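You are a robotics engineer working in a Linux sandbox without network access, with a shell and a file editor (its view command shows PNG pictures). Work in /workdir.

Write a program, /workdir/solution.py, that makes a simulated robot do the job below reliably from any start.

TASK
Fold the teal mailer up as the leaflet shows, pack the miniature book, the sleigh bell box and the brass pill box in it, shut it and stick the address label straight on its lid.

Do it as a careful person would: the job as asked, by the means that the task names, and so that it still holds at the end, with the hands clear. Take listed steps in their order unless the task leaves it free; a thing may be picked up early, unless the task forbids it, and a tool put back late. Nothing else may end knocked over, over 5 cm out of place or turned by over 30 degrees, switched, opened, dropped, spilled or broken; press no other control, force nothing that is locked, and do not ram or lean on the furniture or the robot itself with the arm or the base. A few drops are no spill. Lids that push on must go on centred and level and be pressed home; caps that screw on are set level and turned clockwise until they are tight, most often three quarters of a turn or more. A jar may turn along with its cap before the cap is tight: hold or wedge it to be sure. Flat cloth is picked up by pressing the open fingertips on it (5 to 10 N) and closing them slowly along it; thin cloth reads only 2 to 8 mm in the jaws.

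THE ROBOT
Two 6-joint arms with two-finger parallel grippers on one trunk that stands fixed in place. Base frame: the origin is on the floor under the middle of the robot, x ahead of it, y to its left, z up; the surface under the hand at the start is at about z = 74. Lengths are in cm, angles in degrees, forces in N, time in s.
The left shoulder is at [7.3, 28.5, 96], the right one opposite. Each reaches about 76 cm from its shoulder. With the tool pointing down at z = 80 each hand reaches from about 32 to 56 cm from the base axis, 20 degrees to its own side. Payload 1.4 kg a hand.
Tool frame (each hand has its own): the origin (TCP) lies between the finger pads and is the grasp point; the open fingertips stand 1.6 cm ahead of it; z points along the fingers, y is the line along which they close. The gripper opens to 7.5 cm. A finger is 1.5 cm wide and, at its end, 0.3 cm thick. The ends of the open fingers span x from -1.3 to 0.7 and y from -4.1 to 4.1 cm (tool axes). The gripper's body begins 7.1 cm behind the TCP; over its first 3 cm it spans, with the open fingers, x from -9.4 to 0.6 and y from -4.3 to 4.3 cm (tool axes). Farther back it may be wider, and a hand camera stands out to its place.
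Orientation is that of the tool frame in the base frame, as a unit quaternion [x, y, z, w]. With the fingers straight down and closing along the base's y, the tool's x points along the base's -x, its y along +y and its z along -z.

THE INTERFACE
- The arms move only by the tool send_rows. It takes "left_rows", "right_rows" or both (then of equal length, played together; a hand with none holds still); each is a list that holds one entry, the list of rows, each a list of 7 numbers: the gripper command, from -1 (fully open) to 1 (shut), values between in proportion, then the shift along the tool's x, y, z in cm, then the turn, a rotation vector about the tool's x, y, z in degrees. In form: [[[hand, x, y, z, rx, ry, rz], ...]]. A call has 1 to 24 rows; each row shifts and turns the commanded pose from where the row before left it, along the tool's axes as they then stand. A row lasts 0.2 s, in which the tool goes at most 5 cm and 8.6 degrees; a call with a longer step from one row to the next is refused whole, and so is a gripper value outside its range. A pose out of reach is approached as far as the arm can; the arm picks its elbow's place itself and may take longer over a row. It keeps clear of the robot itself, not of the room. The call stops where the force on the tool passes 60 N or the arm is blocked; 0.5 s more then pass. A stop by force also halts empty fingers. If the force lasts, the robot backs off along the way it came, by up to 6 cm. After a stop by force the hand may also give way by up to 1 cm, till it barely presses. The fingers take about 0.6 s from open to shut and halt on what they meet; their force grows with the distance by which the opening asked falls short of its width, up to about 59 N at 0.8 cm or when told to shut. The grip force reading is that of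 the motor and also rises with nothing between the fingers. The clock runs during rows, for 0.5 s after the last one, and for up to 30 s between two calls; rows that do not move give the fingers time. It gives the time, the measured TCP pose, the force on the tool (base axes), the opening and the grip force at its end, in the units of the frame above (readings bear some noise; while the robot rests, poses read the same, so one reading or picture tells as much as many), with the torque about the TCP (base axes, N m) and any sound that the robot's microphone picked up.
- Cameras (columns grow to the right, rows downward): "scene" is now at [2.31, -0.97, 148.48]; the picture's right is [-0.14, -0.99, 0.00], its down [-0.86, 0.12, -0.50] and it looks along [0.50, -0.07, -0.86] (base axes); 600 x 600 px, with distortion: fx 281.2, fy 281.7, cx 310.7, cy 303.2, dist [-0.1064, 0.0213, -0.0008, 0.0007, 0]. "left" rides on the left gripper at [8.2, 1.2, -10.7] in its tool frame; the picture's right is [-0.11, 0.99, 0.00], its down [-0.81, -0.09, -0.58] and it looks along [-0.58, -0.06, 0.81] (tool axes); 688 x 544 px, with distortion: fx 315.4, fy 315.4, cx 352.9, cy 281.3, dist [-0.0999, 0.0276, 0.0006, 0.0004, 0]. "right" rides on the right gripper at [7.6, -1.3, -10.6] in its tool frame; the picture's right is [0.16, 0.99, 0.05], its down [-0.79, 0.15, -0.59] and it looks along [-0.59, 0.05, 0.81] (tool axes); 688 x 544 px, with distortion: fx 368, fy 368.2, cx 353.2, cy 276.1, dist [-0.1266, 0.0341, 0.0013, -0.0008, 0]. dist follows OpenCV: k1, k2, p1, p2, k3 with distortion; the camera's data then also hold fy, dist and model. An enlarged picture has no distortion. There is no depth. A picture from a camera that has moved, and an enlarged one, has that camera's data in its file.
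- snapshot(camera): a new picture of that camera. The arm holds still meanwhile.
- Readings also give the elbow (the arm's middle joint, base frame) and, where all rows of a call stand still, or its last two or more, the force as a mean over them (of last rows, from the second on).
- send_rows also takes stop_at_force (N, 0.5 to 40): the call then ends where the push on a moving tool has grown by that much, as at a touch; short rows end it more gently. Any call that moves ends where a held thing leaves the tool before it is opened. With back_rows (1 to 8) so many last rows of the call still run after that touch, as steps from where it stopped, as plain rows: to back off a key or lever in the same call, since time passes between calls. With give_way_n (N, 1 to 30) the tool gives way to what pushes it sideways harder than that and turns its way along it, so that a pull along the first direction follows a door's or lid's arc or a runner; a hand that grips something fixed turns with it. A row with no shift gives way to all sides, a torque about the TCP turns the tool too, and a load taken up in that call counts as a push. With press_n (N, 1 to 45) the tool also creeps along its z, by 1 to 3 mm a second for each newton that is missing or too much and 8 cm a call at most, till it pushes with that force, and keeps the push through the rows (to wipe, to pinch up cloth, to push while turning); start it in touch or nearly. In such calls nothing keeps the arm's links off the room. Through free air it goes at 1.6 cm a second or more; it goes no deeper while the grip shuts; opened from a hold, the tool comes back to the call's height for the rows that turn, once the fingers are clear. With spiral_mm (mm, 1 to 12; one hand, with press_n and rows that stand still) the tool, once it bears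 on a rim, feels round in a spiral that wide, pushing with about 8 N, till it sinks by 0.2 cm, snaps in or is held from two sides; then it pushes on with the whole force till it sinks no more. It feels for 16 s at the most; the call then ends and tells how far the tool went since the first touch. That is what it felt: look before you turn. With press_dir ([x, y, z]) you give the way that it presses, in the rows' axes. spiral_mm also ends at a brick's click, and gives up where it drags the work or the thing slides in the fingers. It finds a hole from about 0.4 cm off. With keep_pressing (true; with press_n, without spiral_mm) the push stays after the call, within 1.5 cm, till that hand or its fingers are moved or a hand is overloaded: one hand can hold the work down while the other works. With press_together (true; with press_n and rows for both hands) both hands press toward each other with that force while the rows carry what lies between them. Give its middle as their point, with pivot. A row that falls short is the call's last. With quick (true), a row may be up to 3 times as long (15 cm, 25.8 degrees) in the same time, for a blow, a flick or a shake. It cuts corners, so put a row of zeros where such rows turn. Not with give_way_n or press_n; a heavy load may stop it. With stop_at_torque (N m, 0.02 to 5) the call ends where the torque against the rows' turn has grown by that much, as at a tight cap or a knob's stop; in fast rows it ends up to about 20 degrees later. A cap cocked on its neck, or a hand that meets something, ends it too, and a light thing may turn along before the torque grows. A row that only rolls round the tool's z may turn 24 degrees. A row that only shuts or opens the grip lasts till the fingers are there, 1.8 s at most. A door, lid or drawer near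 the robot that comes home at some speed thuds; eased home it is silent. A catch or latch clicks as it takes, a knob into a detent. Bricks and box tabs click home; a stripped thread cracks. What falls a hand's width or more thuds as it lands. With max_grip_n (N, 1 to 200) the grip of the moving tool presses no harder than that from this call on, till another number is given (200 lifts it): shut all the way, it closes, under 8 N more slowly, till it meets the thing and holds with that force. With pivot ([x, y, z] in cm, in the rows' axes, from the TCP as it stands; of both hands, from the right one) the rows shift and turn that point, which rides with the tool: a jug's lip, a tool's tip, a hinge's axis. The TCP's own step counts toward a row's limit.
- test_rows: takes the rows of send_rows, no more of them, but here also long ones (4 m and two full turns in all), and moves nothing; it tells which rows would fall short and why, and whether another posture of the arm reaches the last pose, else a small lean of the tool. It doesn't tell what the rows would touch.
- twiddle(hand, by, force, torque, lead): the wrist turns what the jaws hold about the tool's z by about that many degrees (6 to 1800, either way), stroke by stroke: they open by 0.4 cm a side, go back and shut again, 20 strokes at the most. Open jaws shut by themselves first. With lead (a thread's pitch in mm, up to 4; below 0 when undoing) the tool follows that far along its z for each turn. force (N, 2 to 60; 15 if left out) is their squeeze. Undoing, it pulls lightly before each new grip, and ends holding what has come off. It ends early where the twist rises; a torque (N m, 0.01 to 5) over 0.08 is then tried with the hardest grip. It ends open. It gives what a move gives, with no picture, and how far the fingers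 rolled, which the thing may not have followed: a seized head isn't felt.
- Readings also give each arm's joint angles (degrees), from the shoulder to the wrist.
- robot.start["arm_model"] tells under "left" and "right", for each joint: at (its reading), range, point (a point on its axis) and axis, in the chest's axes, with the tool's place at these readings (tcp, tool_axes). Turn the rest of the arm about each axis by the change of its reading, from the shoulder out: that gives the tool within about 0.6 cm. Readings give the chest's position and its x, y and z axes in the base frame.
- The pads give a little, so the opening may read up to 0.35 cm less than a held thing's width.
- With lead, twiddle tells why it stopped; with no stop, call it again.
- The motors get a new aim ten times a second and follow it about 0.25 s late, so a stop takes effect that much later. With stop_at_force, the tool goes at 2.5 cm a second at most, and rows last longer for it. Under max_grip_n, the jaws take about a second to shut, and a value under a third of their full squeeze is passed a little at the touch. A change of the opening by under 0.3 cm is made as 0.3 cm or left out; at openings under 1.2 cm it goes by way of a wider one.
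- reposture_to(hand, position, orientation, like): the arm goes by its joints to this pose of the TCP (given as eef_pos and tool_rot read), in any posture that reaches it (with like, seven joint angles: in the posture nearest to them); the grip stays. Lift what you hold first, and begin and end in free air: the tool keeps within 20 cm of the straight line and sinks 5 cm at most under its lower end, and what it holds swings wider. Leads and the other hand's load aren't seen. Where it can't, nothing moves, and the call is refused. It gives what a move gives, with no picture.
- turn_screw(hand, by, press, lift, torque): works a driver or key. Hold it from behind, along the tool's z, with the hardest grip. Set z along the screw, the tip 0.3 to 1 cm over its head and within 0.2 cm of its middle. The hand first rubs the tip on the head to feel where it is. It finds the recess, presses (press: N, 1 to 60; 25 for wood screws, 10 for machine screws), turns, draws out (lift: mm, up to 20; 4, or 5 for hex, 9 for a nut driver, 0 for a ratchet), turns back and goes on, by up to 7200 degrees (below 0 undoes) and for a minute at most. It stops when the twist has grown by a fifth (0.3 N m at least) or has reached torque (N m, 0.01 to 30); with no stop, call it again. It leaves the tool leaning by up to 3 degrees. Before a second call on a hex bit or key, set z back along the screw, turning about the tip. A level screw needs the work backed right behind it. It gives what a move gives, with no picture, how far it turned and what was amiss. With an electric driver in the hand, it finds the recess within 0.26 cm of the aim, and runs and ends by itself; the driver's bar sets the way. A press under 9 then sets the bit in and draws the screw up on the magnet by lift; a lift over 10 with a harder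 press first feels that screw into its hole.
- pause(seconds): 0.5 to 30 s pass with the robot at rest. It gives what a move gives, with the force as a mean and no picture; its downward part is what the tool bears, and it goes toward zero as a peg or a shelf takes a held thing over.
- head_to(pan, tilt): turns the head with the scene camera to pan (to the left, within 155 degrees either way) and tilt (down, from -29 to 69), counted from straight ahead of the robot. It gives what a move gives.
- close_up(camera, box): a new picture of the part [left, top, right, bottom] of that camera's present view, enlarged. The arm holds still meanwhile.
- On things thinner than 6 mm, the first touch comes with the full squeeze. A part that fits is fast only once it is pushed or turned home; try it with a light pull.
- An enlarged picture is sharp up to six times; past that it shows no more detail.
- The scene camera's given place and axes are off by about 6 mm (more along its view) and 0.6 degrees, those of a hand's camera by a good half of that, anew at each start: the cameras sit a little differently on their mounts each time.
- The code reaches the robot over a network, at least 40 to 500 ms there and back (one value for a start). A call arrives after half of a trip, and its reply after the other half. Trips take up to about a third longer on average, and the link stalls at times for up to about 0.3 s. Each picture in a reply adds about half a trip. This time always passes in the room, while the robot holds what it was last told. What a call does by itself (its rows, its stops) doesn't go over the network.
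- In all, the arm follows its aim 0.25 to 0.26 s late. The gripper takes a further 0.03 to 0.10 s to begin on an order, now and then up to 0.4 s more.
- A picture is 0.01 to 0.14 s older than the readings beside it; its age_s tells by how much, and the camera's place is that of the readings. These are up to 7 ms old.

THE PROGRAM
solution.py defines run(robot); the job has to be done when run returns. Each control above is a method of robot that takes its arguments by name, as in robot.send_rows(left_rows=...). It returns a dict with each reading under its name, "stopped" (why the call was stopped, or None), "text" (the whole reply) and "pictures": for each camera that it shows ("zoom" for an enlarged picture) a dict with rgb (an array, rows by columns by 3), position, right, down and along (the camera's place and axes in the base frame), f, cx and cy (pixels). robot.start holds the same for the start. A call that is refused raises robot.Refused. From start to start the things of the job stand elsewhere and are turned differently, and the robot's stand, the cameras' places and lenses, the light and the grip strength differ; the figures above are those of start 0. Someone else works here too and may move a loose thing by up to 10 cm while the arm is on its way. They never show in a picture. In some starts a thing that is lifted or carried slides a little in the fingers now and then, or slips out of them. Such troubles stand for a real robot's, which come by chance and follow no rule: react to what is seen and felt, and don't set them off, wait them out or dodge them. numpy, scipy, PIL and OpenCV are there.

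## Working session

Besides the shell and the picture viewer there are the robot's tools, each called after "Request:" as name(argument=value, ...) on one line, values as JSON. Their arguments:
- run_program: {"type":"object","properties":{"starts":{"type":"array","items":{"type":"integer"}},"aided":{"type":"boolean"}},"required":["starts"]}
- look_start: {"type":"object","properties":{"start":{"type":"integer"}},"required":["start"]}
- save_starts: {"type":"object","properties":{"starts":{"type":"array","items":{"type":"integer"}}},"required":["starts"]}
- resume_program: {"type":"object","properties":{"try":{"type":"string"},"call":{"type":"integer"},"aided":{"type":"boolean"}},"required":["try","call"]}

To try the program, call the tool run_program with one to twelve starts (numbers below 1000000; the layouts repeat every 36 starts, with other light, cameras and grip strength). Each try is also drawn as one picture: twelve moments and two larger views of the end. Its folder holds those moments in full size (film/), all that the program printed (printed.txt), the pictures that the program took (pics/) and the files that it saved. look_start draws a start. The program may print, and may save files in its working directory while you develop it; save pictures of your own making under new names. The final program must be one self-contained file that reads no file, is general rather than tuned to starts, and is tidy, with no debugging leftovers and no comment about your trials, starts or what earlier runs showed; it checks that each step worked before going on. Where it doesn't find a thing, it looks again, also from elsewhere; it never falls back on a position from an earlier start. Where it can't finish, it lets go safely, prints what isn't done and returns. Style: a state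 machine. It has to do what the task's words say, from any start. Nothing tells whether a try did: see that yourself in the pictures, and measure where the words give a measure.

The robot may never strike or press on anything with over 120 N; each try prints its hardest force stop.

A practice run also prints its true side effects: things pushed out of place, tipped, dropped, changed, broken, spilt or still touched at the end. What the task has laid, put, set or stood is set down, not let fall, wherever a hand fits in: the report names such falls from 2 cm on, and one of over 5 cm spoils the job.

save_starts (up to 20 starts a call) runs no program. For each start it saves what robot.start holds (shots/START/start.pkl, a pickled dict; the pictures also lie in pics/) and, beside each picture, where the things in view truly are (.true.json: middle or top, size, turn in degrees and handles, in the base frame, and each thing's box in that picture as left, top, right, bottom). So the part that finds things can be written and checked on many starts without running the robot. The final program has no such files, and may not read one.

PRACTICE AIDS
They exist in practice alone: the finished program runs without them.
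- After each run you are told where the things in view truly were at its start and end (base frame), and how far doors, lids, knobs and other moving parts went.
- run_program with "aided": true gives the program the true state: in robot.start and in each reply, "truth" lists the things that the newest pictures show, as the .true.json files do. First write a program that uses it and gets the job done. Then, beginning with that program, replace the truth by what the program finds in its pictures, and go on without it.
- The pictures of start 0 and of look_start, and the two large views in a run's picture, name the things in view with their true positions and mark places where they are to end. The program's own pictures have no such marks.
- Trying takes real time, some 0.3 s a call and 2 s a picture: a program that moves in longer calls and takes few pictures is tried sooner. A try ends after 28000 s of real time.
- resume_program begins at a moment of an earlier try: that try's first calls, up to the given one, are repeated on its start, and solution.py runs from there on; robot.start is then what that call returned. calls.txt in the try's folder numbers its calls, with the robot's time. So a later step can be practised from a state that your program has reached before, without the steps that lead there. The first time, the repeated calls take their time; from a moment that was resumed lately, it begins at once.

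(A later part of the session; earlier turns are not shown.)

```bash
cd /workdir && cat src/g_0hand.py src/g_fold.py
```

```text
# ---- Handling the mailer ---------------------------------------------------------------------------------------------

def sided(side, outward, back, heading=90.0):
    """A hand's orientation in the mailer's frame, given for the right hand and mirrored for the left."""
    return hand((side * outward, back), 90 + side * (heading - 90))


def pointing(wrist, bulge):
    """The orientation with the wrist in one direction from the fingertips and the bulge toward another."""
    z = -unit(wrist)
    x = -unit(bulge - z * (z @ bulge))
    return np.c_[x, np.cross(z, x), z]


def fingertip(R, toward, opening):
    """The inner corner of the finger that lies farther along a direction."""
    return TIP + np.sign(R[:, 1] @ toward) * opening / 2 * Y


class Crease:
    """Places and directions about one panel's crease, in the mailer's frame."""

    def __init__(self, name, angles, along):
        parent, point, outward, _ = PANELS[name]
        place = folded(angles)[parent]
        self.centre = apply(place, np.array([*point, CARD / 2]) + along * np.abs(np.cross(outward, Z)))
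        self.flat, self.up = place[:3, :3] @ outward, place[:3, 2]

    def out(self, angle):
        return polar(1, angle) @ [self.flat, self.up]

    def at(self, angle, radius, lift=0.0):
        return self.centre + radius * self.out(angle) + lift * self.out(angle + 90)


def flipped(room):
    return [(-x, *rest) for x, *rest in room]


# Free space that the hands need beside the mailer, as balls (x, y, z, radius) in its frame.
ROOM_FOR_BACK = [(-25, y, 4, 1.5) for y in (-5, 4)] + [(-34, 0, 10.4, 2.8), (-32, -3, 18, 5), (23, 7, 4.5, 2.6)]
ROOM_FOR_EARS = [(-24, y, 7, 4) for y in (-14, -6, 6, 11)] + [(-19, 11, 9, 4), (-27, 12, 14, 4)]
ROOM_FOR_FLAP = [(26, y, 1, 1.2) for y in (-2, 2)] + [(32, y, 7, 3.7) for y in (-12, -6, 0, 8)] + [(-24, 4, 15, 4.5)]
ROOM_FOR_PACKING = [(19, y, 1, 3) for y in (-6, 0, 6, 12)]
ROOM_FOR_LID = [(-27, y, 12.5, 3) for y in (2, 8, 14)] + [(-16, y, 3, 3) for y in (-6, 0, 6)]
# Nooks in the blank's edge that take a fingertip: x, y, z and the direction in which each opens.
NOOKS = {s: [(s * x, y, 0, 90 + s * (way - 90)) for x, y, way in
             ((15.7, -6.85, -45), (11.2, 12.65, 22), (15.7, 6.85, 45), (9.5, 23.5, 37))] for s in (-1, 1)}
NOOK_PAIRS = [(NOOKS[-1][1], NOOKS[1][1])] + [(NOOKS[s][0], other) for s in (-1, 1) for other in NOOKS[-s][1:]]


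class Handling(Bench):
    """Ways to hold the mailer and to move it about."""

    def station(self, point, R, opening=None, push=(0, 0, 0), spot=TIP):
        """A station that is given in the mailer's frame."""
        return Station(self.mailer.T @ tip_at(point, R, spot), opening, self.mailer.T[:3, :3] @ push)

    def pin(self, arm, point, R, opening=0.0, force=26.0):
        """Presses the mailer onto the table with a hand's fingertips."""
        point = np.array([*point, CARD][:3])
        R = max((turn(X, -lean) @ R for lean in range(0, 16, 3)),
                key=lambda R: min(arm.camera_room(self.station(point, R, push=-force * Z)), 1.2))
        for _ in range(3):
            place = self.mailer.T
            self.swing({arm: self.station(point + 6 * Z - 4 * R[:, 2], R, opening)})
            self.look(slide=1.0)
            if apart(place, self.mailer.T)[0] < 1.5:
                break
        self.sight(arm)
        self.rig.move({arm: [self.station(point + 1.5 * Z, R)]})
        self.rig.move({arm: [self.station(point - 0.5 * Z, R)]}, 3)
        for load in (8, min(force, arm.hardest_push(arm.aim))):
            self.feel(f'pin before {load}', arm)
            self.rig.move({arm: [self.station(point - 0.65 * Z, R, push=-load * Z)]}, 4)
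            if apart(arm.pose() @ pose(p=TIP), arm.aim @ pose(p=TIP))[0] > 2.2:
                raise Trouble("the fingertips slip off the mailer")
        self.feel('pinned', arm)

    def withdraw(self, *sides):
        """Takes hands to rest one after the other, first lifting one that pins the mailer."""
        for arm in map(self.arms.get, sides):
            if arm.push[2] < 0:
                shifts = 0.6 * Z, 2 * Z, 7 * Z - 4 * arm.aim[:3, 2]
                self.rig.move({arm: [pose(p=shift) @ arm.aim for shift in shifts]})
            self.rest(arm)

    def shut(self, arm, stations, force, speed=10.0):
        """Shuts a hand along stations with a limited force; gives the opening once the fingers stand still."""
        self.rig.move({arm: stations + stations[-1:] * 4}, speed, max_grip_n=force)
        for _ in range(4):
            before = arm.opening
            self.rig.move({arm: stations[-1:] * 3})
            log('shut', before, arm.opening)
            if before - arm.opening < 0.06:
                break
        return arm.opening

    def work(self, arm, stations, speed, brace=0.5):
        """Moves one hand while the other, which pins the mailer, leans against a share of its push."""
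        other = self.arms[-arm.side]
        braces = [Station(other.aim, None, (-brace * x, -brace * y, other.push[2])) for _, _, (x, y, _) in stations]
        self.rig.move({arm: stations, other: braces}, speed)

    def steer(self, arm, stations, speed, lowest=0.0):
        """Works along stations down to a height, adding to each push most of what held the hand back before."""
        extra = np.zeros(3)
        for T, opening, push in stations:
            self.work(arm, [Station(T, opening, push + extra)], speed)
            self.peek(f'steer {(arm.pose() - arm.aim)[:3, 3].round(1)}', arm)
            if arm.pose()[2, 3] < lowest:
                break
            extra = np.clip(extra + 0.7 * (arm.pushing() - arm.push), -5, 5)

    def clearance(self, room):
        """A function that tells for a place by how much the mailer and the room beside it run into things."""
        places = np.array([*folded(self.mailer.angles).values()])
        rim = [(*apply(places[k], point), 1.8) for point, k in zip(RIM[::5], RIM_PANEL[::5])
               if math.hypot(*point[:2]) > 10]
        balls = np.array(rim + list(room))
        weights = np.repeat([2.0, 1.0], [len(rim), len(room)])
        pillars = [(Boxes([(frame, np.vstack([corners + 99 * Z, corners - 99 * Z]))]),
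                    apply(frame, corners)[:, 2].max() - self.table) for frame, corners in self.fixtures.values()]

        def crowding(T):
            middles, (heights, radii) = apply(T, balls[:, :3]), balls.T[2:]
            overlap = weights * np.max([np.minimum(radii - pillar.gaps(middles), 4 * (top + radii - heights))
                                        for pillar, top in pillars], axis=0)
            return sum(part.max(initial=0) ** 2 for part in (overlap[balls[:, 0] > 0], overlap[balls[:, 0] <= 0]))

        return crowding

    def best_place(self, ideal, room, yaws=(0,), nearer=0.0):
        """The place near an ideal one that leaves the most room."""
        crowding = self.clearance(room)

        def shifted(x, y, yaw):
            return twist([x, y, 0, 0, 0, yaw], ideal[:3, 3]) @ ideal

        return shifted(*min(product((-nearer, 0, 1, 2, 3), range(-20, 23), yaws),
                            key=lambda move: crowding(shifted(*move)) + np.square(np.divide(move, (3, 18, 6))).sum()))

    def plan_drag(self, goal, pairs):
        """Chooses a pair of holds, and for each hand the most upright orientation that has room."""
        places = [self.mailer.T, goal]
        obstacles, halfway = [self.obstacles(place=place) for place in places], between(*places, 0.5)

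        def hooks(arm, hold, line):
            swivel = math.degrees(math.atan2(*(apply(halfway, hold[:3]) - arm.kinematics.base)[1::-1]))
            for heading, lean in product(range(-90, 91, 30), (-12, 0, 8, 16, 24, 32)):
                R = turn(Z, swivel) @ hand((-lean, 0), heading)
                merit = min(1.5, np.linalg.norm(line) / 2 - np.abs(unit(line) @ R) @ (10.7, 4, 0))
                if merit > 0:
                    merit = min(merit, *(arm.room(tip_at(apply(place, hold[:3] + lift * Z), R), around)
                                         for place, around in zip(places, obstacles) for lift in (0, 5)))
                    yield merit - 0.03 * abs(lean) - 0.2 * abs(unit(line) @ R[:, 0]), (hold, R)

        plans = []
        for rank, pair in enumerate(pairs):
            holds = sorted(np.array(pair), key=lambda hold: -apply(halfway, hold[:3])[1])
            line = halfway[:3, :3] @ (holds[0] - holds[1])[:3]
            if unit(line)[1] > 0.55:
                merits, chosen = zip(*(max(hooks(arm, hold, line), key=lambda found: found[0])
                                       for arm, hold in zip(self.arms.values(), holds)))
                plans.append((min(merits) + unit(line)[1] - 0.3 * (rank > 0), dict(zip(self.arms.values(), chosen))))
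        if not plans:
            raise Trouble("the mailer offers no hold for both hands")
        log('plan', *[(round(float(m), 1), *[(*h[:2].tolist(), round(math.degrees(math.acos(-R[2, 2] * .999999)))) for h, R in p.values()]) for m, p in sorted(plans, key=lambda p: -p[0])[:1]])
        return max(plans, key=lambda plan: plan[0])[1]

    def drag(self, goal, pairs, squeeze=0.0):
        """Slides the mailer to a place between both hands' fingertips, which skim the table without rubbing on it."""
        start, hooks = self.mailer.T, self.plan_drag(goal, pairs)
        lifts = dict.fromkeys(hooks, 0.0)

        def on(arm, share, out=0.0, lift=0.0, down=0.0):
            (hold, R), T = hooks[arm], between(start, goal, share)
            outward, lowest = T[:3, :3] @ turn(Z, hold[3]) @ X, TIP - np.clip(3 * R[2], -1, 1) * (0.4, 0.2, 0)
            return Station(tip_at(apply(T, hold[:3]) + out * outward + (lift + lifts[arm]) * Z, R, lowest),
                           0.0, -down * Z - squeeze * (out == 0) * outward)

        def both(steps, speed):
            self.rig.move({arm: [on(arm, *step) for step in steps] for arm in hooks}, speed)

        self.swing({arm: on(arm, 0, 1.5, 6) for arm in hooks})
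        both([(0, 1.5, 1.2)], 10)
        both([(0, 1.5, 0), (0, 1.5, -0.4, 1.0)], 2)
        levels = {arm: arm.pose()[2, 3] + 0.05 for arm in hooks}
        lifts.update({arm: levels[arm] - on(arm, 0).pose[2, 3] for arm in hooks})
        log('touch', np.array([*lifts.values()]))
        travel = 0.1 + max(apart(on(arm, 0).pose, on(arm, 1).pose)[0] for arm in hooks)
        shares = np.linspace(0, 1 + 0.3 / travel, math.ceil(travel / 1.5) + 1)
        for step in [(0, 1.5), *zip(shares), (shares[-1],)]:
            both([step], 3)
            log('skim', *[np.r_[(arm.pose() - arm.aim)[:2, 3], arm.pose()[2, 3] - levels[arm], lifts[arm]] for arm in hooks])
            for arm in hooks:
                height = arm.pose()[2, 3] - levels[arm]
                if np.linalg.norm((arm.aim - arm.pose())[:2, 3]) > 0.7:
                    lifts[arm] += 0.1
                    levels[arm] += max(height, 0)
                elif height > 0.13:
                    lifts[arm] -= height - 0.07
        both([(1, 0.6), (1, 1.0, 1.0)], 3)
        both([(1, 1.5, 7)], 12)
        self.mailer.T = goal
        self.rest(*hooks)
        self.look(slide=3)
        log('dragged', goal[:2, 3], rotvec(goal)[2], truth_text())

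    def work_place(self, nearest, span, room):
        """A place nearby, within a span from right to left if it can be, where the mailer faces the robot."""
        self.look()
        x, y = np.clip(apply(self.mailer.T, 5 * Y)[:2] - (5, 0), (nearest, span[0]), (43, span[1]))
        goal = self.best_place(pose(turn(Z, -90), (x, y, self.table)), room, range(-9, 10, 3), x - nearest)
        log('goal', goal[:2, 3], rotvec(goal)[2])
        return goal

    def lies_at(self, goal, slack=1.0):
        return np.divide(apart(self.mailer.T, goal), (1.3, 3.5)).max() < slack

    def place_blank(self):
        """Turns the blank to face the robot, stroke by stroke, and slides it to where it has room."""
        if self.mailer.angles["front"] > 60:
            return self.slide_box((-3, 5), ROOM_FOR_BACK)
        goal, slack = self.work_place(39.5, (-3, 5), ROOM_FOR_BACK), 1.0
        for _ in range(8):
            if self.lies_at(goal, slack):
                return True
            step, askew = goal, apart(self.mailer.T, goal)[1]
            if askew > 40:
                middle, share = pose(p=5 * Y), 1 / math.ceil(askew / 40)
                step = self.best_place(between(self.mailer.T @ middle, goal @ middle, share) @ inv(middle), [])
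            elif self.lies_at(goal, 4):
                slack += 0.5
            self.drag(step, NOOK_PAIRS)
        return False


# ---- Folding ---------------------------------------------------------------------------------------------------------

class Folding(Handling):
    """The steps that turn the blank into an open box."""

    def pry_wing(self, thrust):
        """Bends the lid's right wing up by the friction of a fingertip on its edge, easing the thrust as it rises."""
        arm, crease, R = self.rig.right, Crease(("wing", 1), {}, 19.6), turn(Y, 8) @ hand((0, -28), 78)
        spot, angle = fingertip(R, X, 5.5), max(self.mailer.angles["wing", 1], 0)

        def edge(out, up, inward=0.0, down=0.0):
            return self.station(crease.at(0, WING + out, up - CARD), R, 5.5, -inward * X - down * Z, spot)

        def lifted(a, inward, up):
            push = up * crease.out(a + 90) - inward * crease.out(a)
            return self.station(hinge + WING * crease.out(a), R, 5.5, push, spot)

        def fingertip_now():
            return apply(inv(self.mailer.T) @ arm.pose(), spot)

        self.swing({arm: edge(1.0, 4.0)})
        self.work(arm, [edge(0.9, 0.45), edge(0.8, 0, 0, 1)], 3)
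        self.work(arm, [edge(-0.2, 0, 2.5, down) for down in (1, 1, 1, 2)], 1.5)
        self.work(arm, [edge(-0.2, 0, thrust - 1, down) for down in (3.5, 3.5, 2, 1)], 3)
        self.feel('pushed', arm)
        hinge, up = fingertip_now() - WING * crease.out(angle), 0.5
        for _ in range(18):
            self.work(arm, [lifted(angle + 4, np.interp(angle, (14, 26), (thrust, 5.5)), up)] * 2, 3)
            chord = fingertip_now() - hinge
            self.feel(f'up {up:.1f} {angle:.0f}', arm)
            if abs(np.linalg.norm(chord) - WING) > 0.8:
                break
            before, angle = angle, math.degrees(math.atan2(chord[2], chord[0]))
            up += 0.6 * (angle - before < 6)
            if angle > 44:
                break
        self.peek(f'pry {angle:.0f}', arm)
        self.work(arm, [edge(-0.8, 3.0, 1.5), edge(0.7, 3.6), edge(1.0, 6.0)], 4)

    def lift_wing(self):
        """Leaves the lid's right wing raised far enough for the fingers to take hold of it."""
        wing = ("wing", 1)
        self.look({"front": (0, 100), "back": (0, 100), wing: (-10, 110)})
        if self.mailer.angles["back"] < 10 and self.mailer.angles[wing] < 15:
            self.pin(self.rig.left, (-5, 17), hand((-25, -28), 75))
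            for thrust in (9.5, 11.0, 12.0, 12.0):
                self.pry_wing(thrust if self.mailer.angles[wing] < 4 else 5.5)
< truncated lines 288-425 >
...adius, -0.6 - gap * clear) + beyond * upward
            return self.station(point, R, 0.0, force * crease.out(angle + 90))

        def merit(first):
            stations = (leaning(first, start, 1, beyond=3), leaning(first, start, 1), leaning(first, 90),
                        backed(leaning(first, 70), 7))
            rooms = [min(arm.room(T, fixtures), 4 * arm.room(T, wing) + 2.5) for T, _, _ in stations]
            return min(2.5, *rooms) - np.abs(first - usual) @ (0.015, 0.015, 0.003)

        dodge = max(dodges, key=merit)
        on = partial(leaning, dodge)
        self.swing({arm: on(start, 1, beyond=3)})
        self.work(arm, [on(start, 1), on(start)], 6)
        self.work(arm, [on(angle, force=1.6) for angle in np.linspace(start + 12, over, 8)], 4)
        self.peek(f'ear {dodge} {merit(dodge):.1f}', arm)
        self.rig.wait(5)
        self.work(arm, [on(angle) for angle in np.linspace(over - 15, 70, 4)] + [backed(on(70), 7)], 7)

    def fold_ears(self, s):
        """Folds in those of one side's two ears that do not stand square yet."""
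        ears = {("front ear", s): 156, ("back ear", s): 162}
        self.look(dict.fromkeys(ears, (-10, 130)))
        loose = [ear for ear in ears if self.mailer.angles[ear] < 84]
        if loose:
            self.slide_box((-7, 7), ROOM_FOR_EARS if s < 0 else flipped(ROOM_FOR_EARS))
            self.pin(self.arms[-s], (-2.5 * s, -1), sided(-s, 0, -25), 5.0)
            for ear in loose:
                self.push_ear(ear, ears[ear] + 3 * self.attempt)
                self.mailer.angles[ear] = 92
            self.withdraw(s, -s)
            self.look({"front": (40, 100), "back": (40, 100), **dict.fromkeys(ears, (0, 130))})
        return all(self.mailer.angles[ear] >= 84 - 2 * self.attempt for ear in ears)

    def clear_ears(self):
        """Where the flat right flap keeps the box too near the things on its left, bends it up to clear the tray."""
        if self.clearance(ROOM_FOR_EARS)(self.work_place(40.5, (-7, 7), ROOM_FOR_EARS)) < 0.3:
            return True
        return self.slide_box((-3, 10), ROOM_FOR_FLAP) and self.raise_flap(1)

    def behind_flap(self, s, angle, radius=10.3, force=0.0):
        """The shut fingertips' station on a circle about a side flap's lowest crease."""
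        crease, R = Crease(("outer", s), {}, -0.3), sided(s, np.interp(angle, (20, 110), (38, 20)), -22)
        return self.station(crease.at(angle, radius), R, 0.0, force * crease.out(angle + 90))

    def look_at_side(self, s):
        """Measures a side flap as it lies, stays rolled or has sprung back, and tells whether it is seated.

        Friction alone can keep it rolled for a while, so its tabs must have clicked or have been pressed many times.
        """
        creases, rolled = [("outer", s), ("top", s), ("inner", s)], self.curl(s) > 170
        pictures = self.look({} if s in self.seated else {creases[0]: (0, 92)})

        def fit(angles):
            return agreement(self.mailer.places(dict(zip(creases, angles))), pictures, carried_by(creases[0]), 0.35)

        best = max(((outer, share * curl, (1 - share) * curl)
                    for outer, curl, share in product(range(0, 61, 3), range(0, 127, 6), (0.5, 0.85))), key=fit)
        log('side', best, fit(best))
        if rolled and self.mailer.angles[creases[0]] > 62 and fit(best) < 10:
            best = 90, 90, 90
            if self.rig.clicks >= 2 or self.attempt > 2:
                self.seated.add(s)
        else:
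            self.seated.discard(s)
            self.rig.clicks = 0
        self.mailer.angles.update(zip(creases, best))
        return s in self.seated

    def curl(self, s):
        """How far a side wall's inner half is rolled over; 180 is all the way."""
        return self.mailer.angles["top", s] + self.mailer.angles["inner", s]

    def raise_flap(self, s):
        """Tips the box up by its front wall, gets the other hand's fingertips under a side flap and bends that up."""
        arm, holder, on = self.arms[s], self.arms[-s], partial(self.behind_flap, s)
        self.look_at_side(s)
        if self.curl(s) > 45:
            return True
        if self.mailer.angles["outer", s] < 25:
            self.grip_front(-s)
            self.swing({arm: on(20, 16.5)})
            self.rig.move({holder: [self.on_front(-s, tip=4.5)] * 3, arm: [on(15, 15.5), on(3, 14.2), on(4, 12.0)]}, 4)
            self.peek('under', arm)
            self.rig.move({holder: [self.on_front(-s, tip=4.5), self.on_front(-s, down=6.0)],
                           arm: [on(12, 11.0, 0.5), on(25, force=1.5)]}, 3)
            self.work(arm, [on(angle, force=1.5) for angle in (35, 50, 65, 80, 92)], 4)
            self.peek('bent', arm)
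            self.work(arm, [on(70), on(45), on(25, 15)], 8)
            self.release_front(-s)
            self.withdraw(s)
            self.look_at_side(s)
        return self.mailer.angles["outer", s] >= 25

    def press_ears(self, s):
        """Stands the front and back walls upright by pressing the fingers' flanks down on the two ears of one side.

        The ears are brought square under a light load: askew, they would act as a toggle and shove the box aside.
        """
        arm, place, creases = self.arms[s], self.mailer.T, ("front", "back", ("front ear", s), ("back ear", s))
        fixtures = Boxes(self.fixtures.values())

        def spots(angles, along):
            places = folded(dict(zip(creases, angles)))
            x, y = np.array([12.42, 11.76]) + along * np.array([2.48, -1.36])
            return [apply(places[ear], (s * x, way * y, CARD / 2)) for ear, way in zip(creases[2:], (-1, 1))]

        def leaning(lean, swerve, angles, force=0.0, lift=0.0):
            near, far = spots(angles, along)
            R = turn(np.cross(Y, unit(far - near)), math.degrees(1)) @ turn(Z, s * swerve) @ sided(s, lean, 0, 0)
            point = (near + far) / 2 + (lift - 0.025 * force) * Z
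            return self.station(point, R, np.linalg.norm(far - near) - 0.25, -force * Z, FLANK)

        def merit(turns):
            rooms = [arm.room(leaning(*turns, angles, 22).pose, fixtures) for angles in (start, goal)]
            return min(1.5, *rooms) + np.dot(turns, (0.12, -0.1))

        start, goal = np.array([self.mailer.angles[name] for name in creases]), np.array([88.0, 88.0, 84.0, 84.0])
        along = next((t for t in np.arange(0.3, 1, 0.02) if np.linalg.norm(np.subtract(*spots(start, t))) < 7.6), 1.0)
        on = partial(leaning, *max(product((45, 41, 37), range(0, 15, 2)), key=merit))
        log('lean', on.args, merit(on.args))
        self.swing({arm: on(start, lift=7)})
        self.rig.move({arm: [on(start, lift=1.0)]})
        self.rig.move({arm: [on(start + share * (goal - start), 15 * share) for share in np.linspace(0, 1, 9)]}, 2)
        for tolerance in (0, 4, 5, 7):
            self.peek(f'pressed 22 {goal.round()}', arm)
            self.look(dict(zip(creases, [(50, 100)] * 2 + [(65, 120)] * 2)), arms=self.arms.values())
            angles = np.array([self.mailer.angles[name] for name in creases])
            lack = 88 - np.r_[angles[:2], [angles[2:].mean()] * 2]
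            if apart(place, self.mailer.T)[0] > 2.2 or np.abs(lack[:2]).max() > 15:
                break
            if np.abs(lack).max() < tolerance:
                return
            # The box turns along with the hand, so the hand goes by the box's first place.
            goal, self.mailer.T = np.clip(goal + (0.85, 0.85, 0.7, 0.7) * lack, 72, 99), place
            self.rig.move({arm: [on(goal, force) for force in (15, 15, 15, 22, 22)]}, 2)
        raise Trouble("the front and back walls do not stand upright")

    def roll_side(self, s, brace):
        """Stands a side wall up and rolls its inner half over the ears, while the other hand holds the mailer."""
        arm, place = self.arms[s], self.mailer.T
        work, crease = partial(self.work, arm, brace=brace), Crease(("outer", s), {}, -0.3)

        def rolling(angle, lean, gap=9.0):
            top, radius = min(angle - 12, 90), np.interp(angle, (62, 85, 102, 135, 150), (4.0, 2.4, 2.0, 3.0, 4.2))
            roll = Crease(("inner", s), {("outer", s): 89, ("top", s): top}, -0.3)
            push = 13 / (radius + 0.3) * roll.out(angle - top + 90) * [angle < 90, 1, 1] - (gap < 1) * 2.0 * s * X
            point, R = roll.at(angle - top, radius, -0.15), sided(s, lean, -25)
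            opening = min(OPEN, (HALF_LONG + CARD / 2 + gap - s * point[0]) / math.cos(math.radians(lean)))
            return self.station(point, R, opening, push, fingertip(R, -s * X, opening))

        def nudging(angle, force=0.0, radius=7.5):
            R, push = sided(s, 42, -25), force * crease.out(angle + 90)
            return self.station(crease.at(angle, radius), R, 3.5, push, fingertip(R, -s * X, 3.5))

        def gathering(angle, force=0.0):
            lean, radius = (np.interp(angle, (5, 32, 89), row) for row in ((30, 45, 24), (6.3, 5.0, 5.0)))
            R, push = sided(s, lean, -25), force * crease.out(angle + 90)
            return self.station(crease.at(max(angle, 6), radius, -0.2), R, OPEN, push, fingertip(R, s * X, OPEN))

        def pinching(opening, lean, down=0.0):
            R, push = sided(s, -lean, -25), 0.1 * lean * s * X - down * Z
            return self.station((10.1 * s, -0.3, 1.1), R, opening, push, fingertip(R, s * X, max(opening, 1.1)))

        # Creases soften as they are bent: the more the flap is curled already, the lower it has to be pushed.
        start = self.mailer.angles["outer", s]
        if self.curl(s) > 80:
            self.swing({arm: raised(backed(gathering(start - 20), 4), 4)})
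            work([gathering(start - 20), gathering(start - 5)], 6)
            work([gathering(angle, 2.5) for angle in np.linspace(start + 5, 89, 5)], 3)
        elif self.curl(s) > 25:
            self.swing({arm: nudging(25, radius=11)})
            work([nudging(30), *(nudging(angle, 1.8) for angle in (45, 60, 75, 90, 106))], 3)
            self.peek('nudged', arm)
            work([rolling(85, 27, 0)], 3)
        else:
            self.swing({arm: self.behind_flap(s, start - 15, 13)})
            work([self.behind_flap(s, angle, 10.6, force)
                  for angle, force in np.linspace((start - 10, 0), (108, 1.2), 6)], 4)
            work([rolling(62, 20)], 1.5)
            work([rolling(75, 24), rolling(85, 27), rolling(85, 27, 0)], 3)
        self.peek('rolling', arm)
        self.mailer.angles.update({("top", s): 70, ("inner", s): 20})
        self.look({("outer", s): (60, 92)}, 2.5)
        if apart(place, self.mailer.T)[0] > 1.8:
            raise Trouble("the box slides from under the holding hand")
        work([rolling(85, 27, 0), rolling(102, 24, 0), rolling(118, 15, 0), rolling(135, 6, 0.1)], 2)
        self.peek('135', arm)
        work([rolling(150, 1, 0.2), *[pinching(3.6, 2, 2.5)] * 3], 2)
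        self.peek('low', arm)
        rocking = [pinching(0.0, lean, 1) for lean in np.repeat([2, -5, 2], [6, 2, 4])]
        for force in (22, 36, 60):
            self.rig.move({arm: rocking}, 1, max_grip_n=force)
            self.peek('squeezed', arm)
            if arm.opening < 1.15:
                break
        if not 0.6 < arm.opening < 1.15:
            raise Trouble("a side wall does not roll over")
        self.mailer.angles.update({"front": 89, "back": 90, ("outer", s): 90, ("top", s): 90, ("inner", s): 90,
                                   ("front ear", s): 90, ("back ear", s): 90})
        self.rig.move({arm: [pinching(1.5, 2)] * 4})
        return self.seat_tabs(s)

    def seat_tabs(self, s):
        """The fingers hold a rolled wall's tabs over their slots without clamping it; the palm clicks them home."""
        arm = self.arms[s]

        def palming(lift, opening, force=0.0):
            point = EAR_X * s, -3.3, 6.7 + lift - 0.02 * force
            return self.station(point, sided(s, 0, -46), opening, -force * Z, PALM)

        for opening, load in ((0.88, 0), (0.88, 7), (0.95, 0), (0.8, 12), (0.8, 0), (0.95, 4), (1.02, 0), (0.7, 7)):
            self.rig.move({arm: [palming(0.8, arm.grip), *[palming(0.8, 1.5)] * 3]}, 2, PALM)
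            self.rig.move({arm: [palming(0.8 * (load == 0), gap, load) for gap in [1.5] + [opening] * 5]}, 2, PALM)
            self.peek(f'leaned {opening}', arm)
            self.rig.move({arm: [palming(0, opening, 12)]}, 2, PALM)
            excess = np.clip(np.linalg.norm(arm.pushing(PALM)) - 16, 0, 15)
            self.feel(f'half {arm.pushing(PALM).round(1)}', arm)
            self.rig.move({arm: [palming(0, opening, 27 - excess)] * 4}, 2, PALM)
            self.peek(f'palm {apply(inv(self.mailer.T) @ arm.pose(), PALM).round(1)}', arm)
            if self.rig.clicks >= 2:
                break
        leaving = [palming(0, opening, 3), *[palming(0, 2.5, 3)] * 4, palming(2, 4), palming(8, 4)]
        self.rig.move({arm: leaving}, 5, PALM, max_grip_n=200)
        self.withdraw(s, -s)
        log('clicks', self.rig.clicks)
        return self.look_at_side(s)

    def first_side(self):
        if 1 in self.seated:
            return True
        self.look({(ear, s): (70, 120) for ear in ("front ear", "back ear") for s in (-1, 1)})
        self.look({"front": (40, 100), "back": (40, 100)})
        self.press_ears(-1)
        return self.roll_side(1, brace=0.0)

    def second_side(self):
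        if -1 in self.seated:
            return True
        self.pin(self.rig.right, (5.5, -0.5), sided(1, 10, -23))
        return self.roll_side(-1, brace=0.5)

    def on_front(self, s, opening=0.0, height=3.4, tip=0.0, down=0.0):
        """A hand's station astride the front wall, with the box tipped toward that hand's side."""
        angle, tipped = min(self.mailer.angles["front"], 90), about(20 * s * X, s * Y, tip)
        R = tipped[:3, :3] @ turn(X, 90 - angle) @ sided(s, 20, 0, 180)
        return self.station(apply(tipped, Crease("front", {}, -1.8 * s).at(angle, height)), R, opening, -down * Z)

    def grip_front(self, s):
        arm = self.arms[s]
        self.swing({arm: self.on_front(s, 4.5, 11)})
        self.rig.move({arm: [self.on_front(s, 4.5)]}, 6)
        if not 0.1 < self.shut(arm, [self.on_front(s)], 22) < 0.8:
            raise Trouble("the fingers miss the front wall")

    def release_front(self, s):
        away = [self.on_front(s), *[self.on_front(s, 4.0)] * 5, self.on_front(s, 4.0, 11)]
        self.rig.move({self.arms[s]: away}, max_grip_n=200)
        self.withdraw(s)

    def slide_box(self, span, room):
        """Takes the box by its front wall and slides it, facing the robot, to where it has room."""
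        goal = self.work_place(40.5, span, room)
        if not self.lies_at(goal, 1.2):
            self.grip_front(1)
            self.mailer.T = goal
            self.rig.move({self.rig.right: [self.on_front(1)] * 4}, 5)
            self.release_front(1)
            self.look()
        return self.lies_at(goal, 2)
```

```bash
cd /workdir && cat src/h_pack.py src/i_lid.py src/k_main.py
```

```text
# ---- Packing ---------------------------------------------------------------------------------------------------------

# Spots in the tool frame: the middle of the camera's view, and where the pads hold a thing.
IN_VIEW = np.array([2.0, 0.0, 8.0])
PADS = TIP - 0.8 * Z


class Packing(Folding):
    """Packs the things in a row: the pill box in the middle, the others on either side of it."""

    pill_radius = 2.3

    def spot(self, thing):
        """Where the head sees a thing's top, in the box or on the table."""
        top = pose(p=(0, 0, thing.high + 0.5))
        for pan, tilt, middle in ((0, 62, -30), (-15, 55, -35), (0, 62, 10)):
            found = (find_thing(self.overview(), thing, self.mailer.T @ top, 10, 0.15)
                     or find_thing(self.rig.picture(), thing, pose(p=(44, middle, self.table)) @ top, 34, 0.25))
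            if found:
                log('at', thing.name, apply(inv(self.mailer.T), found[0][:3, 3])[:2])
                return found[0]
            self.turn_head(pan, tilt)
        raise Trouble(f"the {thing.name} is not to be seen")

    def inspect(self, thing, top):
        """A thing's pose and width as the right hand's camera sees it from above."""
        arm = self.rig.right
        obstacles, sight = self.obstacles(arm), unit(IN_VIEW - arm.camera_at)
        for _ in range(3):
            views = [arm.within_reach(top @ tip_at(0, turn(Z, heading) @ hand((20, 0)), IN_VIEW), IN_VIEW, 10, 60)
                     for heading in (0, 180, 30, 210, -30, 150, 60, 240, -60, 120, 90, -90)]
            view = max(views, key=lambda T: min(arm.room(T, obstacles), 3) - round(10 * T[2, :3] @ sight, 1))
            self.swing({arm: Station(view, OPEN)})
            self.rig.wait()
            found = find_thing(self.rig.picture(arm), thing, top, 15, 0.08)
            if not found:
                break
            log(thing.name, found[0][:2, 3], rotvec(found[0])[2], found[1], true_of(thing.name))
            if apart(top, found[0])[0] < 3:
                return found
            top = found[0]
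        raise Trouble(f"the {thing.name} does not show in the hand's camera")

    def pick(self, thing, top):
        """Grips a thing across its width and lifts it; gives the lean of the hand that holds it."""
        arm, row = self.rig.right, None
        if thing is PILL_BOX:
            row = self.mailer.T[:3, 1] if self.boxed(top) else (self.spot(BOOK) - self.spot(BELL_BOX))[:3, 3]
        top, width = self.inspect(thing, top)
        if thing is PILL_BOX:
            top, width = pose(pointing(Z, row) @ DOWN, top[:3, 3]), 1.57 * width
        obstacles = self.obstacles(arm)

        def grasp(heading, lean, tilt, lift=0.0):
            R = top[:3, :3] @ turn(Z, heading) @ turn(X, tilt) @ hand((-lean, 0))
            return tip_at((*top[:2, 3], self.table + 1.4 + lift), R, PADS)

        def merit(option):
            room = min(2.5, *(arm.room(grasp(*option, lift), obstacles) for lift in (0, 4)))
            return room + 0.01 * option[1] - 0.08 * abs(option[2]) - 0.001 * apart(arm.aim, grasp(*option))[1]

        option = max(product((0, 180), (28, 20, 10, 0, -10), (0, -5, 5, -10, 10)), key=merit)
        at = partial(grasp, *option)
        self.swing({arm: Station(at(4), min(width + 1.6, OPEN))})
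        self.rig.move({arm: [at(1), Station(at(-0.2), None, -1.5 * Z)]}, 3)
        lift = (arm.pose() - at(0))[2, 3]
        self.peek(f'down {option} {merit(option):.1f} {lift:.2f}', arm)
        for height in np.arange(lift, 1.2 + 0.4 * (lift < 1), 0.3):
            if self.shut(arm, [at(height), Station(at(height + 0.1), 0.0)], 10) < width + 0.05 + 0.1 * self.attempt:
                break
            # The tray's rim is in the jaws too, so the next grip is a little higher.
            self.rig.move({arm: [Station(arm.aim, min(width + 1.6, OPEN))] * 4})
        self.rig.move({arm: [at(4)]}, 4)
        if not 3.3 < arm.opening < width + 1:
            raise Trouble(f"the {thing.name} is not in the fingers")
        return option[1]

    def stow(self, thing, side, lean):
        """Carries the held thing into the box and sets it on the floor, in the middle or to one side."""
        arm, width = self.rig.right, self.rig.right.opening + 0.1
        depth, back = (0.9, 35) if side else (-1.6, 26)
        droop = 0.55 * thing.long * abs(math.sin(math.radians(back - lean)))
        if not side:
            self.pill_radius = width / 2

        def at(out, lift, tilt=14, opening=None, force=0.0, nearer=0.0):
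            height = CARD + 0.9 + 0.04 * tilt * abs(side) + lift
            point = side * (self.pill_radius + width / 2 + out), depth - nearer, height
            return self.station(point, turn(Y, -side * tilt) @ sided(1, 0, -back), opening, -force * Z, PADS)

        if not self.boxed(arm.aim):
            beside = self.station((17, -1, 5.5 + droop), sided(1, 0, -back), spot=PADS)
            self.swing({arm: beside}, 10)
            self.rig.move({arm: [raised(beside, 4)]})
        self.rig.move({arm: [at(0.6, HIGH + 1.5 + droop, nearer=1.0)]})
        self.peek('over', arm)
        if arm.opening < 3:
            raise Trouble(f"the {thing.name} slipped from the fingers")
        self.rig.move({arm: [at(0.6, 4 + droop), at(0.6, 1 + droop), at(0.6, 0, force=2), at(0, 0, 8, force=1.5)]}, 3)
        self.peek('set', arm)
        self.rig.move({arm: [at(0, 0, 8, width + 0.6)] * 4 + [at(0, 2.5, 8), at(-0.5, HIGH + 1.5, 8, nearer=0.5),
                             at(-0.5, HIGH + 4, 8, nearer=depth + 3)]}, 4, max_grip_n=200)

    def boxed(self, T, across=9.0, depth=6.0):
        return (np.abs(apply(inv(self.mailer.T), T[:3, 3])[:2]) < (across, depth)).all()

    def pack(self, thing, side):
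        """Packs a thing unless it lies in its place already; tells whether it does so afterwards."""
        limits = (7, 4.5) if self.attempt > 2 else (7, 2) if side else (1.2, 3.4)
        self.look()
        top = self.spot(thing)
        if not self.boxed(top, *limits):
            self.stow(thing, side, self.pick(thing, top))
            self.withdraw(1)
            self.look()
            top = self.spot(thing)
        return self.boxed(top, *limits)

    def nudge(self, side, y):
        """Slips the shut fingertips down the inside of a side wall and pushes what lies there toward the middle."""
        arm, R = self.rig.right, turn(Y, -side * 19) @ sided(1, 0, -30 - 4 * y)

        def at(out, height, force=0.0):
            return self.station((side * out, y, height), R, 0.0, -force * Z)

        self.swing({arm: backed(at(6, HIGH + 2), 5)})
        self.rig.move({arm: [at(7, HIGH), at(8.3, 4), at(8.9, 3), at(8.8, 1.2, 1)]}, 4)
        self.peek('slipped in', arm)
        self.rig.move({arm: [at(7.9 - 0.2 * self.attempt, 0.9, 0.5)] * 3}, 2)
        self.peek('nudged', arm)
        self.rig.move({arm: [at(8.3, 3), at(7, HIGH), backed(at(6, HIGH + 2), 5)]}, 4)
        self.withdraw(1)

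    def clear_sides(self):
        """Sees to it that nothing lies so near a side wall that the lid's wing would come down on it."""
        self.look()
        for thing in (BELL_BOX, BOOK):
            outline = block((-1, 1), (-1, 1), (0,)) * (thing.long / 2, thing.wide / 2, 0)
            x, y, _ = max(apply(inv(self.mailer.T) @ self.spot(thing), outline), key=lambda corner: abs(corner[0]))
            log('corner', thing.name, x, y)
            if abs(x) > (7.95, 8.1, 8.3, HALF_LONG)[self.attempt] - TIGHT * (self.attempt == 0):
                self.nudge(np.sign(x), np.clip(y, -2, 1))
                return False
        return True


# ---- Shutting the lid ------------------------------------------------------------------------------------------------

class Closing(Packing):
    """Folds the lid's wings and tuck flap and shuts the lid with all three inside."""

    def pin_wall(self, s):
        """Holds the box down by the top of a side wall, clear of the lid's wing."""
        if self.arms[s].push[2] >= 0:
            self.pin(self.arms[s], (9.4 * s, -2, HIGH + CARD), sided(s, 35, -19, 61))

    def fold_wing(self, s):
        """Bends a wing of the upright lid square in a grip, then pushes it on until it will stay so."""
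        arm, wing = self.arms[s], ("wing", s)

        def facing(first, azimuth):
            return turn(Z, -s * azimuth) @ sided(s, np.interp(azimuth, (25, 65), (first, 55)), 0, 180)

        def merit(first):
            stations = [backed(self.station(crease.at(angle, 2.6), facing(first, angle)), distance)
                        for angle in (5, 20, 35) for distance in (0, 4)]
            return min(2.5, *(arm.room(station.pose, fixtures) for station in stations)) + 0.02 * first

        def gripping(angle, opening=0.0):
            return self.station(crease.at(angle, 2.6), facing(lean, angle), opening)

        def on(angle, gap=0.0, force=0.0):
            R = facing(lean, np.interp(angle, (50, 160), (20, 70)))
            return self.station(crease.at(angle, 4.4, -0.5 - gap), R, 0.0, force * crease.out(angle + 90))

        self.look({"lid": (-20, 50), wing: (-20, 130)})
        if self.mailer.angles[wing] > 90:
            return True
        crease, fixtures = Crease(wing, self.mailer.angles, 17.9), Boxes(self.fixtures.values())
        lean = max((55, 50, 45, 40), key=merit)
        log('wing lean', lean, merit(lean) - 0.02 * lean)
        self.pin_wall(-s)
        if self.mailer.angles[wing] < 40:
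            self.swing({arm: backed(gripping(5, 3.0), 7)})
            self.work(arm, [gripping(5, 3.0)], 6)
            if self.shut(arm, [gripping(5)], 30) < 0.1:
                raise Trouble("the fingers miss the lid's wing")
            self.work(arm, [gripping(angle) for angle in range(15, 96, 10)], 5)
            self.work(arm, [gripping(70), gripping(60, 2.5), gripping(60, 2.5), backed(gripping(60, 2.5), 6)], 6)
        else:
            self.swing({arm: backed(on(35, 1), 4)})
        self.work(arm, [backed(on(35, 1), 4), on(35, 1), on(50)], 8)
        self.work(arm, [on(angle, force=np.interp(angle, (60, 160), (0.5, 2.5)))
                        for angle in np.linspace(65, 165, 7)], 4)
        self.peek('over', arm)
        self.rig.wait(3)
        self.work(arm, [on(angle) for angle in (140, 110, 80)] + [backed(on(70), 6)], 7)
        self.mailer.angles[wing] = 95
        self.withdraw(s, -s)
        self.look({"lid": (-20, 50), wing: (0, 130)})
        return self.mailer.angles[wing] > 86

    def fold_tuck(self):
        """Grips the tuck flap of the upright lid and bends it forward."""
        arm = self.rig.right

        def gripping(lid, tuck, opening=0.0):
            place = folded({**self.mailer.angles, "lid": lid, "tuck": tuck})["tuck"]
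            return self.station(apply(place, (3.0, TUCK_Y + 2.8, CARD / 2)),
                                place[:3, :3] @ pointing(turn(Z, -15) @ Y, -X), opening)

        self.look({"tuck": (-10, 110)})
        lid, tuck = self.mailer.angles["lid"], self.mailer.angles["tuck"] + 10
        if tuck > 50:
            return True
        self.pin_wall(-1)
        self.swing({arm: backed(gripping(lid, tuck, OPEN), 6)})
        self.work(arm, [gripping(lid, tuck, OPEN)], 6)
        if self.shut(arm, [gripping(lid, tuck)], 35) < 0.1:
            raise Trouble("the fingers miss the tuck flap")
        self.work(arm, [gripping(lid - 0.13 * angle, angle) for angle in np.linspace(tuck + 10, 95, 9)], 5)
        self.peek('bent', arm)
        self.rig.wait(2)
        loosed = gripping(lid, 55, 3.0)
        self.work(arm, [gripping(lid - 7, 75), gripping(lid, 55), loosed, loosed, backed(loosed, 7)], 6)
        self.mailer.angles["tuck"] = 52
        self.withdraw(1)
        self.look({"tuck": (-10, 110)})
        return self.mailer.angles["tuck"] > 35

    def lower_lid(self):
        """Pulls the lid forward from behind, so that it rests part way down."""
        arm, crease = self.rig.right, Crease("lid", self.mailer.angles, np.clip(self.mailer.T[1, 3] - 4, -6, 2))

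        def on(angle, force=0.0):
            push = force * crease.out(angle + 90)
            return self.station(crease.at(angle, 9.6, -0.15), sided(1, 28, -8), 0.0, push, TIP_CORNER * [1, 0, 1])

        start = self.mailer.angles["lid"] - 8
        self.pin_wall(-1)
        self.swing({arm: raised(on(start), 6)})
        self.work(arm, [on(start)], 6)
        self.work(arm, [on(angle, 2.5) for angle in np.linspace(start + 12, 68, 6)], 3)
        self.peek('lowered', arm)
        self.work(arm, [on(50), on(35), raised(on(30), 6)], 6)
        self.mailer.angles["lid"] = 35
        self.withdraw(1)
        self.look({"lid": (0, 38)})
        return self.mailer.angles["lid"] > 22

    def close_lid(self):
        """Curls the tuck flap under, leads it down behind the front wall and presses the lid shut."""
        arm = self.rig.right

        def astride(lid, tuck, force=0.0):
            """One fingertip on the tuck flap, the other just over the lid."""
            places = folded({**self.mailer.angles, "lid": lid, "tuck": tuck})
            rear = apply(places["lid"], (-4.5, TUCK_Y - 2.2, -0.3))
            front = apply(places["tuck"], (-4.5, TUCK_Y + 3.6, 0))
            slope = math.degrees(math.atan2(rear[2] - front[2], rear[1] - front[1]))
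            R, opening = turn(X, max(slope, 0)) @ sided(1, 28, 0, 180), np.linalg.norm(rear - front)
            push = force * places["tuck"][:3, :3] @ (0, 0.4, 1)
            return self.station(front, R, opening, push, fingertip(R, -Y, opening))

        def pressing(lid, lean, opening, force):
            R = turn(X, lean) @ sided(1, 28, 0, 180)
            point = apply(folded({**self.mailer.angles, "lid": lid})["lid"], (-4.5, TUCK_Y - 2.2, 0))
            return self.station(point, R, opening, -force * Z, fingertip(R, Y, opening))

        lid, tuck = self.mailer.angles["lid"], self.mailer.angles["tuck"]
        self.pin_wall(-1)
        self.swing({arm: raised(astride(lid, tuck), 5)})
        self.work(arm, [raised(astride(lid, tuck), 1)], 5)
        self.work(arm, [astride(lid, tuck), astride(52, tuck + 5, 1.3)], 3)
        curling = [(53, angle, force) for angle, force in np.linspace((tuck + 15, 2.2), (112, 4), 5)]
        entering = [(55, 113, 3.8), (62, 113, 3.5), (68, 111, 3), (71, 108, 2.5),
                    (72, 108, 2), (74, 106, 1.5), (76, 105, 1)]
        inside = astride(68, 109).pose[2, 3]
        self.steer(arm, [astride(*step) for step in curling + entering], 2, inside)
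        if arm.pose()[2, 3] > inside + 1.2 + 0.3 * self.attempt:
            self.work(arm, [astride(53, 108, 2), astride(48, 65), raised(astride(48, 60), 5)], 3)
            self.mailer.angles.update({"lid": 36, "tuck": 62})
            self.withdraw(1)
            self.look()
            return False
        shutting = [(74, 42, 4.0, 3), (77, 30, 4.5, 3.5), (82, 15, 5, 4), (90, 8, 5, 5)]
        self.steer(arm, [pressing(*step) for step in shutting], 1.5)
        self.work(arm, [pressing(93, 8, 5, 9)], 2)
        self.peek('shut', arm)
        holder, outward = self.rig.left, -self.mailer.T[:3, 0]
        shifts = Z, 1.5 * Z + 3 * outward, 4 * Z + 6 * outward
        self.rig.move({holder: [pose(p=shift) @ holder.aim for shift in shifts]}, 4)
        self.rig.wait(2)
        self.rig.move({arm: [raised(pressing(90, 8, 5, 0), 6)]}, 5)
        self.mailer.angles.update({"lid": 90, "tuck": 90, ("wing", 1): 92, ("wing", -1): 92})
        self.withdraw(-1)
        return self.is_shut()

    def is_shut(self):
        """Sights along the top of the box from its side: no teal may show above the walls."""
        arm = self.rig.right
        self.swing({arm: self.station((13.5, -2, 5), sided(1, 45, 0, 180), OPEN)})
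        self.rig.wait()
        picture = self.rig.picture(arm)
        spots = apply(self.mailer.T, block((WING_X,), np.linspace(-4, 0, 9), (HIGH + CARD + 0.9,)))
        teal = sample(teal_of(picture), picture.project(spots)[None])[..., 1] > 0.22
        log('teal above', teal.mean(), truth_text())
        self.withdraw(1)
        if teal.mean() > 0.3:
            self.mailer.angles["tuck"] = 60
        self.look({"lid": (20, 62)} if teal.mean() > 0.3 else {})
        return teal.mean() <= 0.3


# ---- The state machine -----------------------------------------------------------------------------------------------

# A state's action, which tells whether its check passed, and the state to go back to if not (None: itself).
State = namedtuple("State", "action fallback", defaults=(None,))
ATTEMPTS = 8


class Job(Labelling):
    """The state machine: each state that passes its check leads to the next one."""

    def __init__(self, robot):
        super().__init__(robot)
        self.troubles = Trouble, robot.Refused, ValueError, cv2.error

    def states(self):
        return {
            "find the blank": State(self.find_blank),
            "survey the table": State(self.survey),
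            "calibrate the left arm": State(partial(self.calibrate, -1)),
            "calibrate the right arm": State(partial(self.calibrate, 1)),
            "lay the blank ready": State(self.place_blank),
            "lift the lid's wing": State(self.lift_wing, "lay the blank ready"),
            "crease the front wall": State(self.crease_front, "lay the blank ready"),
            "raise the front wall": State(self.raise_front, "lay the blank ready"),
            "make room for the back wall": State(self.clear_back),
            "raise the back wall": State(self.raise_back, "lay the blank ready"),
            "fold the right ears in": State(partial(self.fold_ears, 1)),
            "make room for the left ears": State(self.clear_ears),
            "fold the left ears in": State(partial(self.fold_ears, -1)),
            "make room for the right side": State(partial(self.slide_box, (-3, 10), ROOM_FOR_FLAP)),
            "bend the right side up": State(partial(self.raise_flap, 1), "fold the right ears in"),
            "roll the right side over": State(self.first_side, "fold the left ears in"),
            "set the left ears again": State(partial(self.fold_ears, -1)),
            "make room for the left side": State(partial(self.slide_box, (-10, 3), flipped(ROOM_FOR_FLAP))),
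            "bend the left side up": State(partial(self.raise_flap, -1), "set the left ears again"),
            "check the right side": State(partial(self.look_at_side, 1), "make room for the right side"),
            "roll the left side over": State(self.second_side, "make room for the left side"),
            "make room for packing": State(partial(self.slide_box, (-7, 4), ROOM_FOR_PACKING + ROOM_FOR_LID)),
            "pack the pill box": State(partial(self.pack, PILL_BOX, 0)),
            "pack the sleigh bell box": State(partial(self.pack, BELL_BOX, -1)),
            "pack the book": State(partial(self.pack, BOOK, 1)),
            "clear the way for the wings": State(self.clear_sides),
            "make room for the lid": State(partial(self.slide_box, (-8, 5), ROOM_FOR_LID)),
            "fold the right wing": State(partial(self.fold_wing, 1)),
            "fold the left wing": State(partial(self.fold_wing, -1)),
            "fold the tuck flap": State(self.fold_tuck),
            "lower the lid": State(self.lower_lid),
            "shut the lid": State(self.close_lid),
            "turn the box to the label": State(self.face_label),
            "peel the label": State(self.peel_label),
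            "lay the label on the lid": State(self.lay_label, "peel the label"),
            "press the label down straight": State(self.press_label),
        }

    def let_go(self):
        """Sets down what a hand carries, frees both hands and takes them to rest."""
        for arm in sorted(self.arms.values(), key=lambda arm: -arm.push[2]):
            T, opening = arm.pose(), np.clip(arm.opening + 1.5, 4, OPEN) if arm.opening > 0.02 else None
            if arm.grip == 0 and arm.opening > 3:
                T = pose(p=(self.table + 0.8 - apply(T, TIP)[2]) * Z) @ T
                with suppress(*self.troubles):
                    self.rig.move({arm: [T]}, 3, stop_at_force=12)
                T = arm.pose()
            with suppress(*self.troubles):
                if T[2, 3] < self.table + 24:
                    clear = pose(p=2 * Z - 6 * T[:3, 2]) @ T
                    self.rig.move({arm: [T, *[Station(T, opening)] * 3, clear]}, 4, max_grip_n=200)
            for _ in range(2):
                with suppress(*self.troubles):
                    self.rest(arm)
                    break
                with suppress(*self.troubles):
                    self.rig.move({arm: [pose(p=2 * Z - 8 * arm.side * Y) @ arm.pose()]}, 5, stop_at_force=15)

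    def run(self, name=None, stop=None):
        states = self.states()
        names, failures = list(states), dict.fromkeys(states, 0)
        name = name or names[0]
        while name and name != stop:
            self.attempt = min(failures[name], 3)
            log('STATE', name, self.attempt or '')
            try:
                passed = states[name].action()
                if not passed:
                    print(f"The check failed after trying to {name}")
            except self.troubles as trouble:
                log('TROUBLE', [f'{f.name}:{f.lineno}' for f in traceback.extract_tb(trouble.__traceback__)][1:], trouble)
                print(f"Trouble trying to {name}: {trouble}")
                self.let_go()
                passed = False
            failures[name] += not passed
            if failures[name] >= ATTEMPTS:
                self.let_go()
                print("Not done: " + ", ".join(names[names.index(name):]))
                return
            name = [*names, None][names.index(name) + 1] if passed else states[name].fallback or name
            self.checkpoint(name)
```

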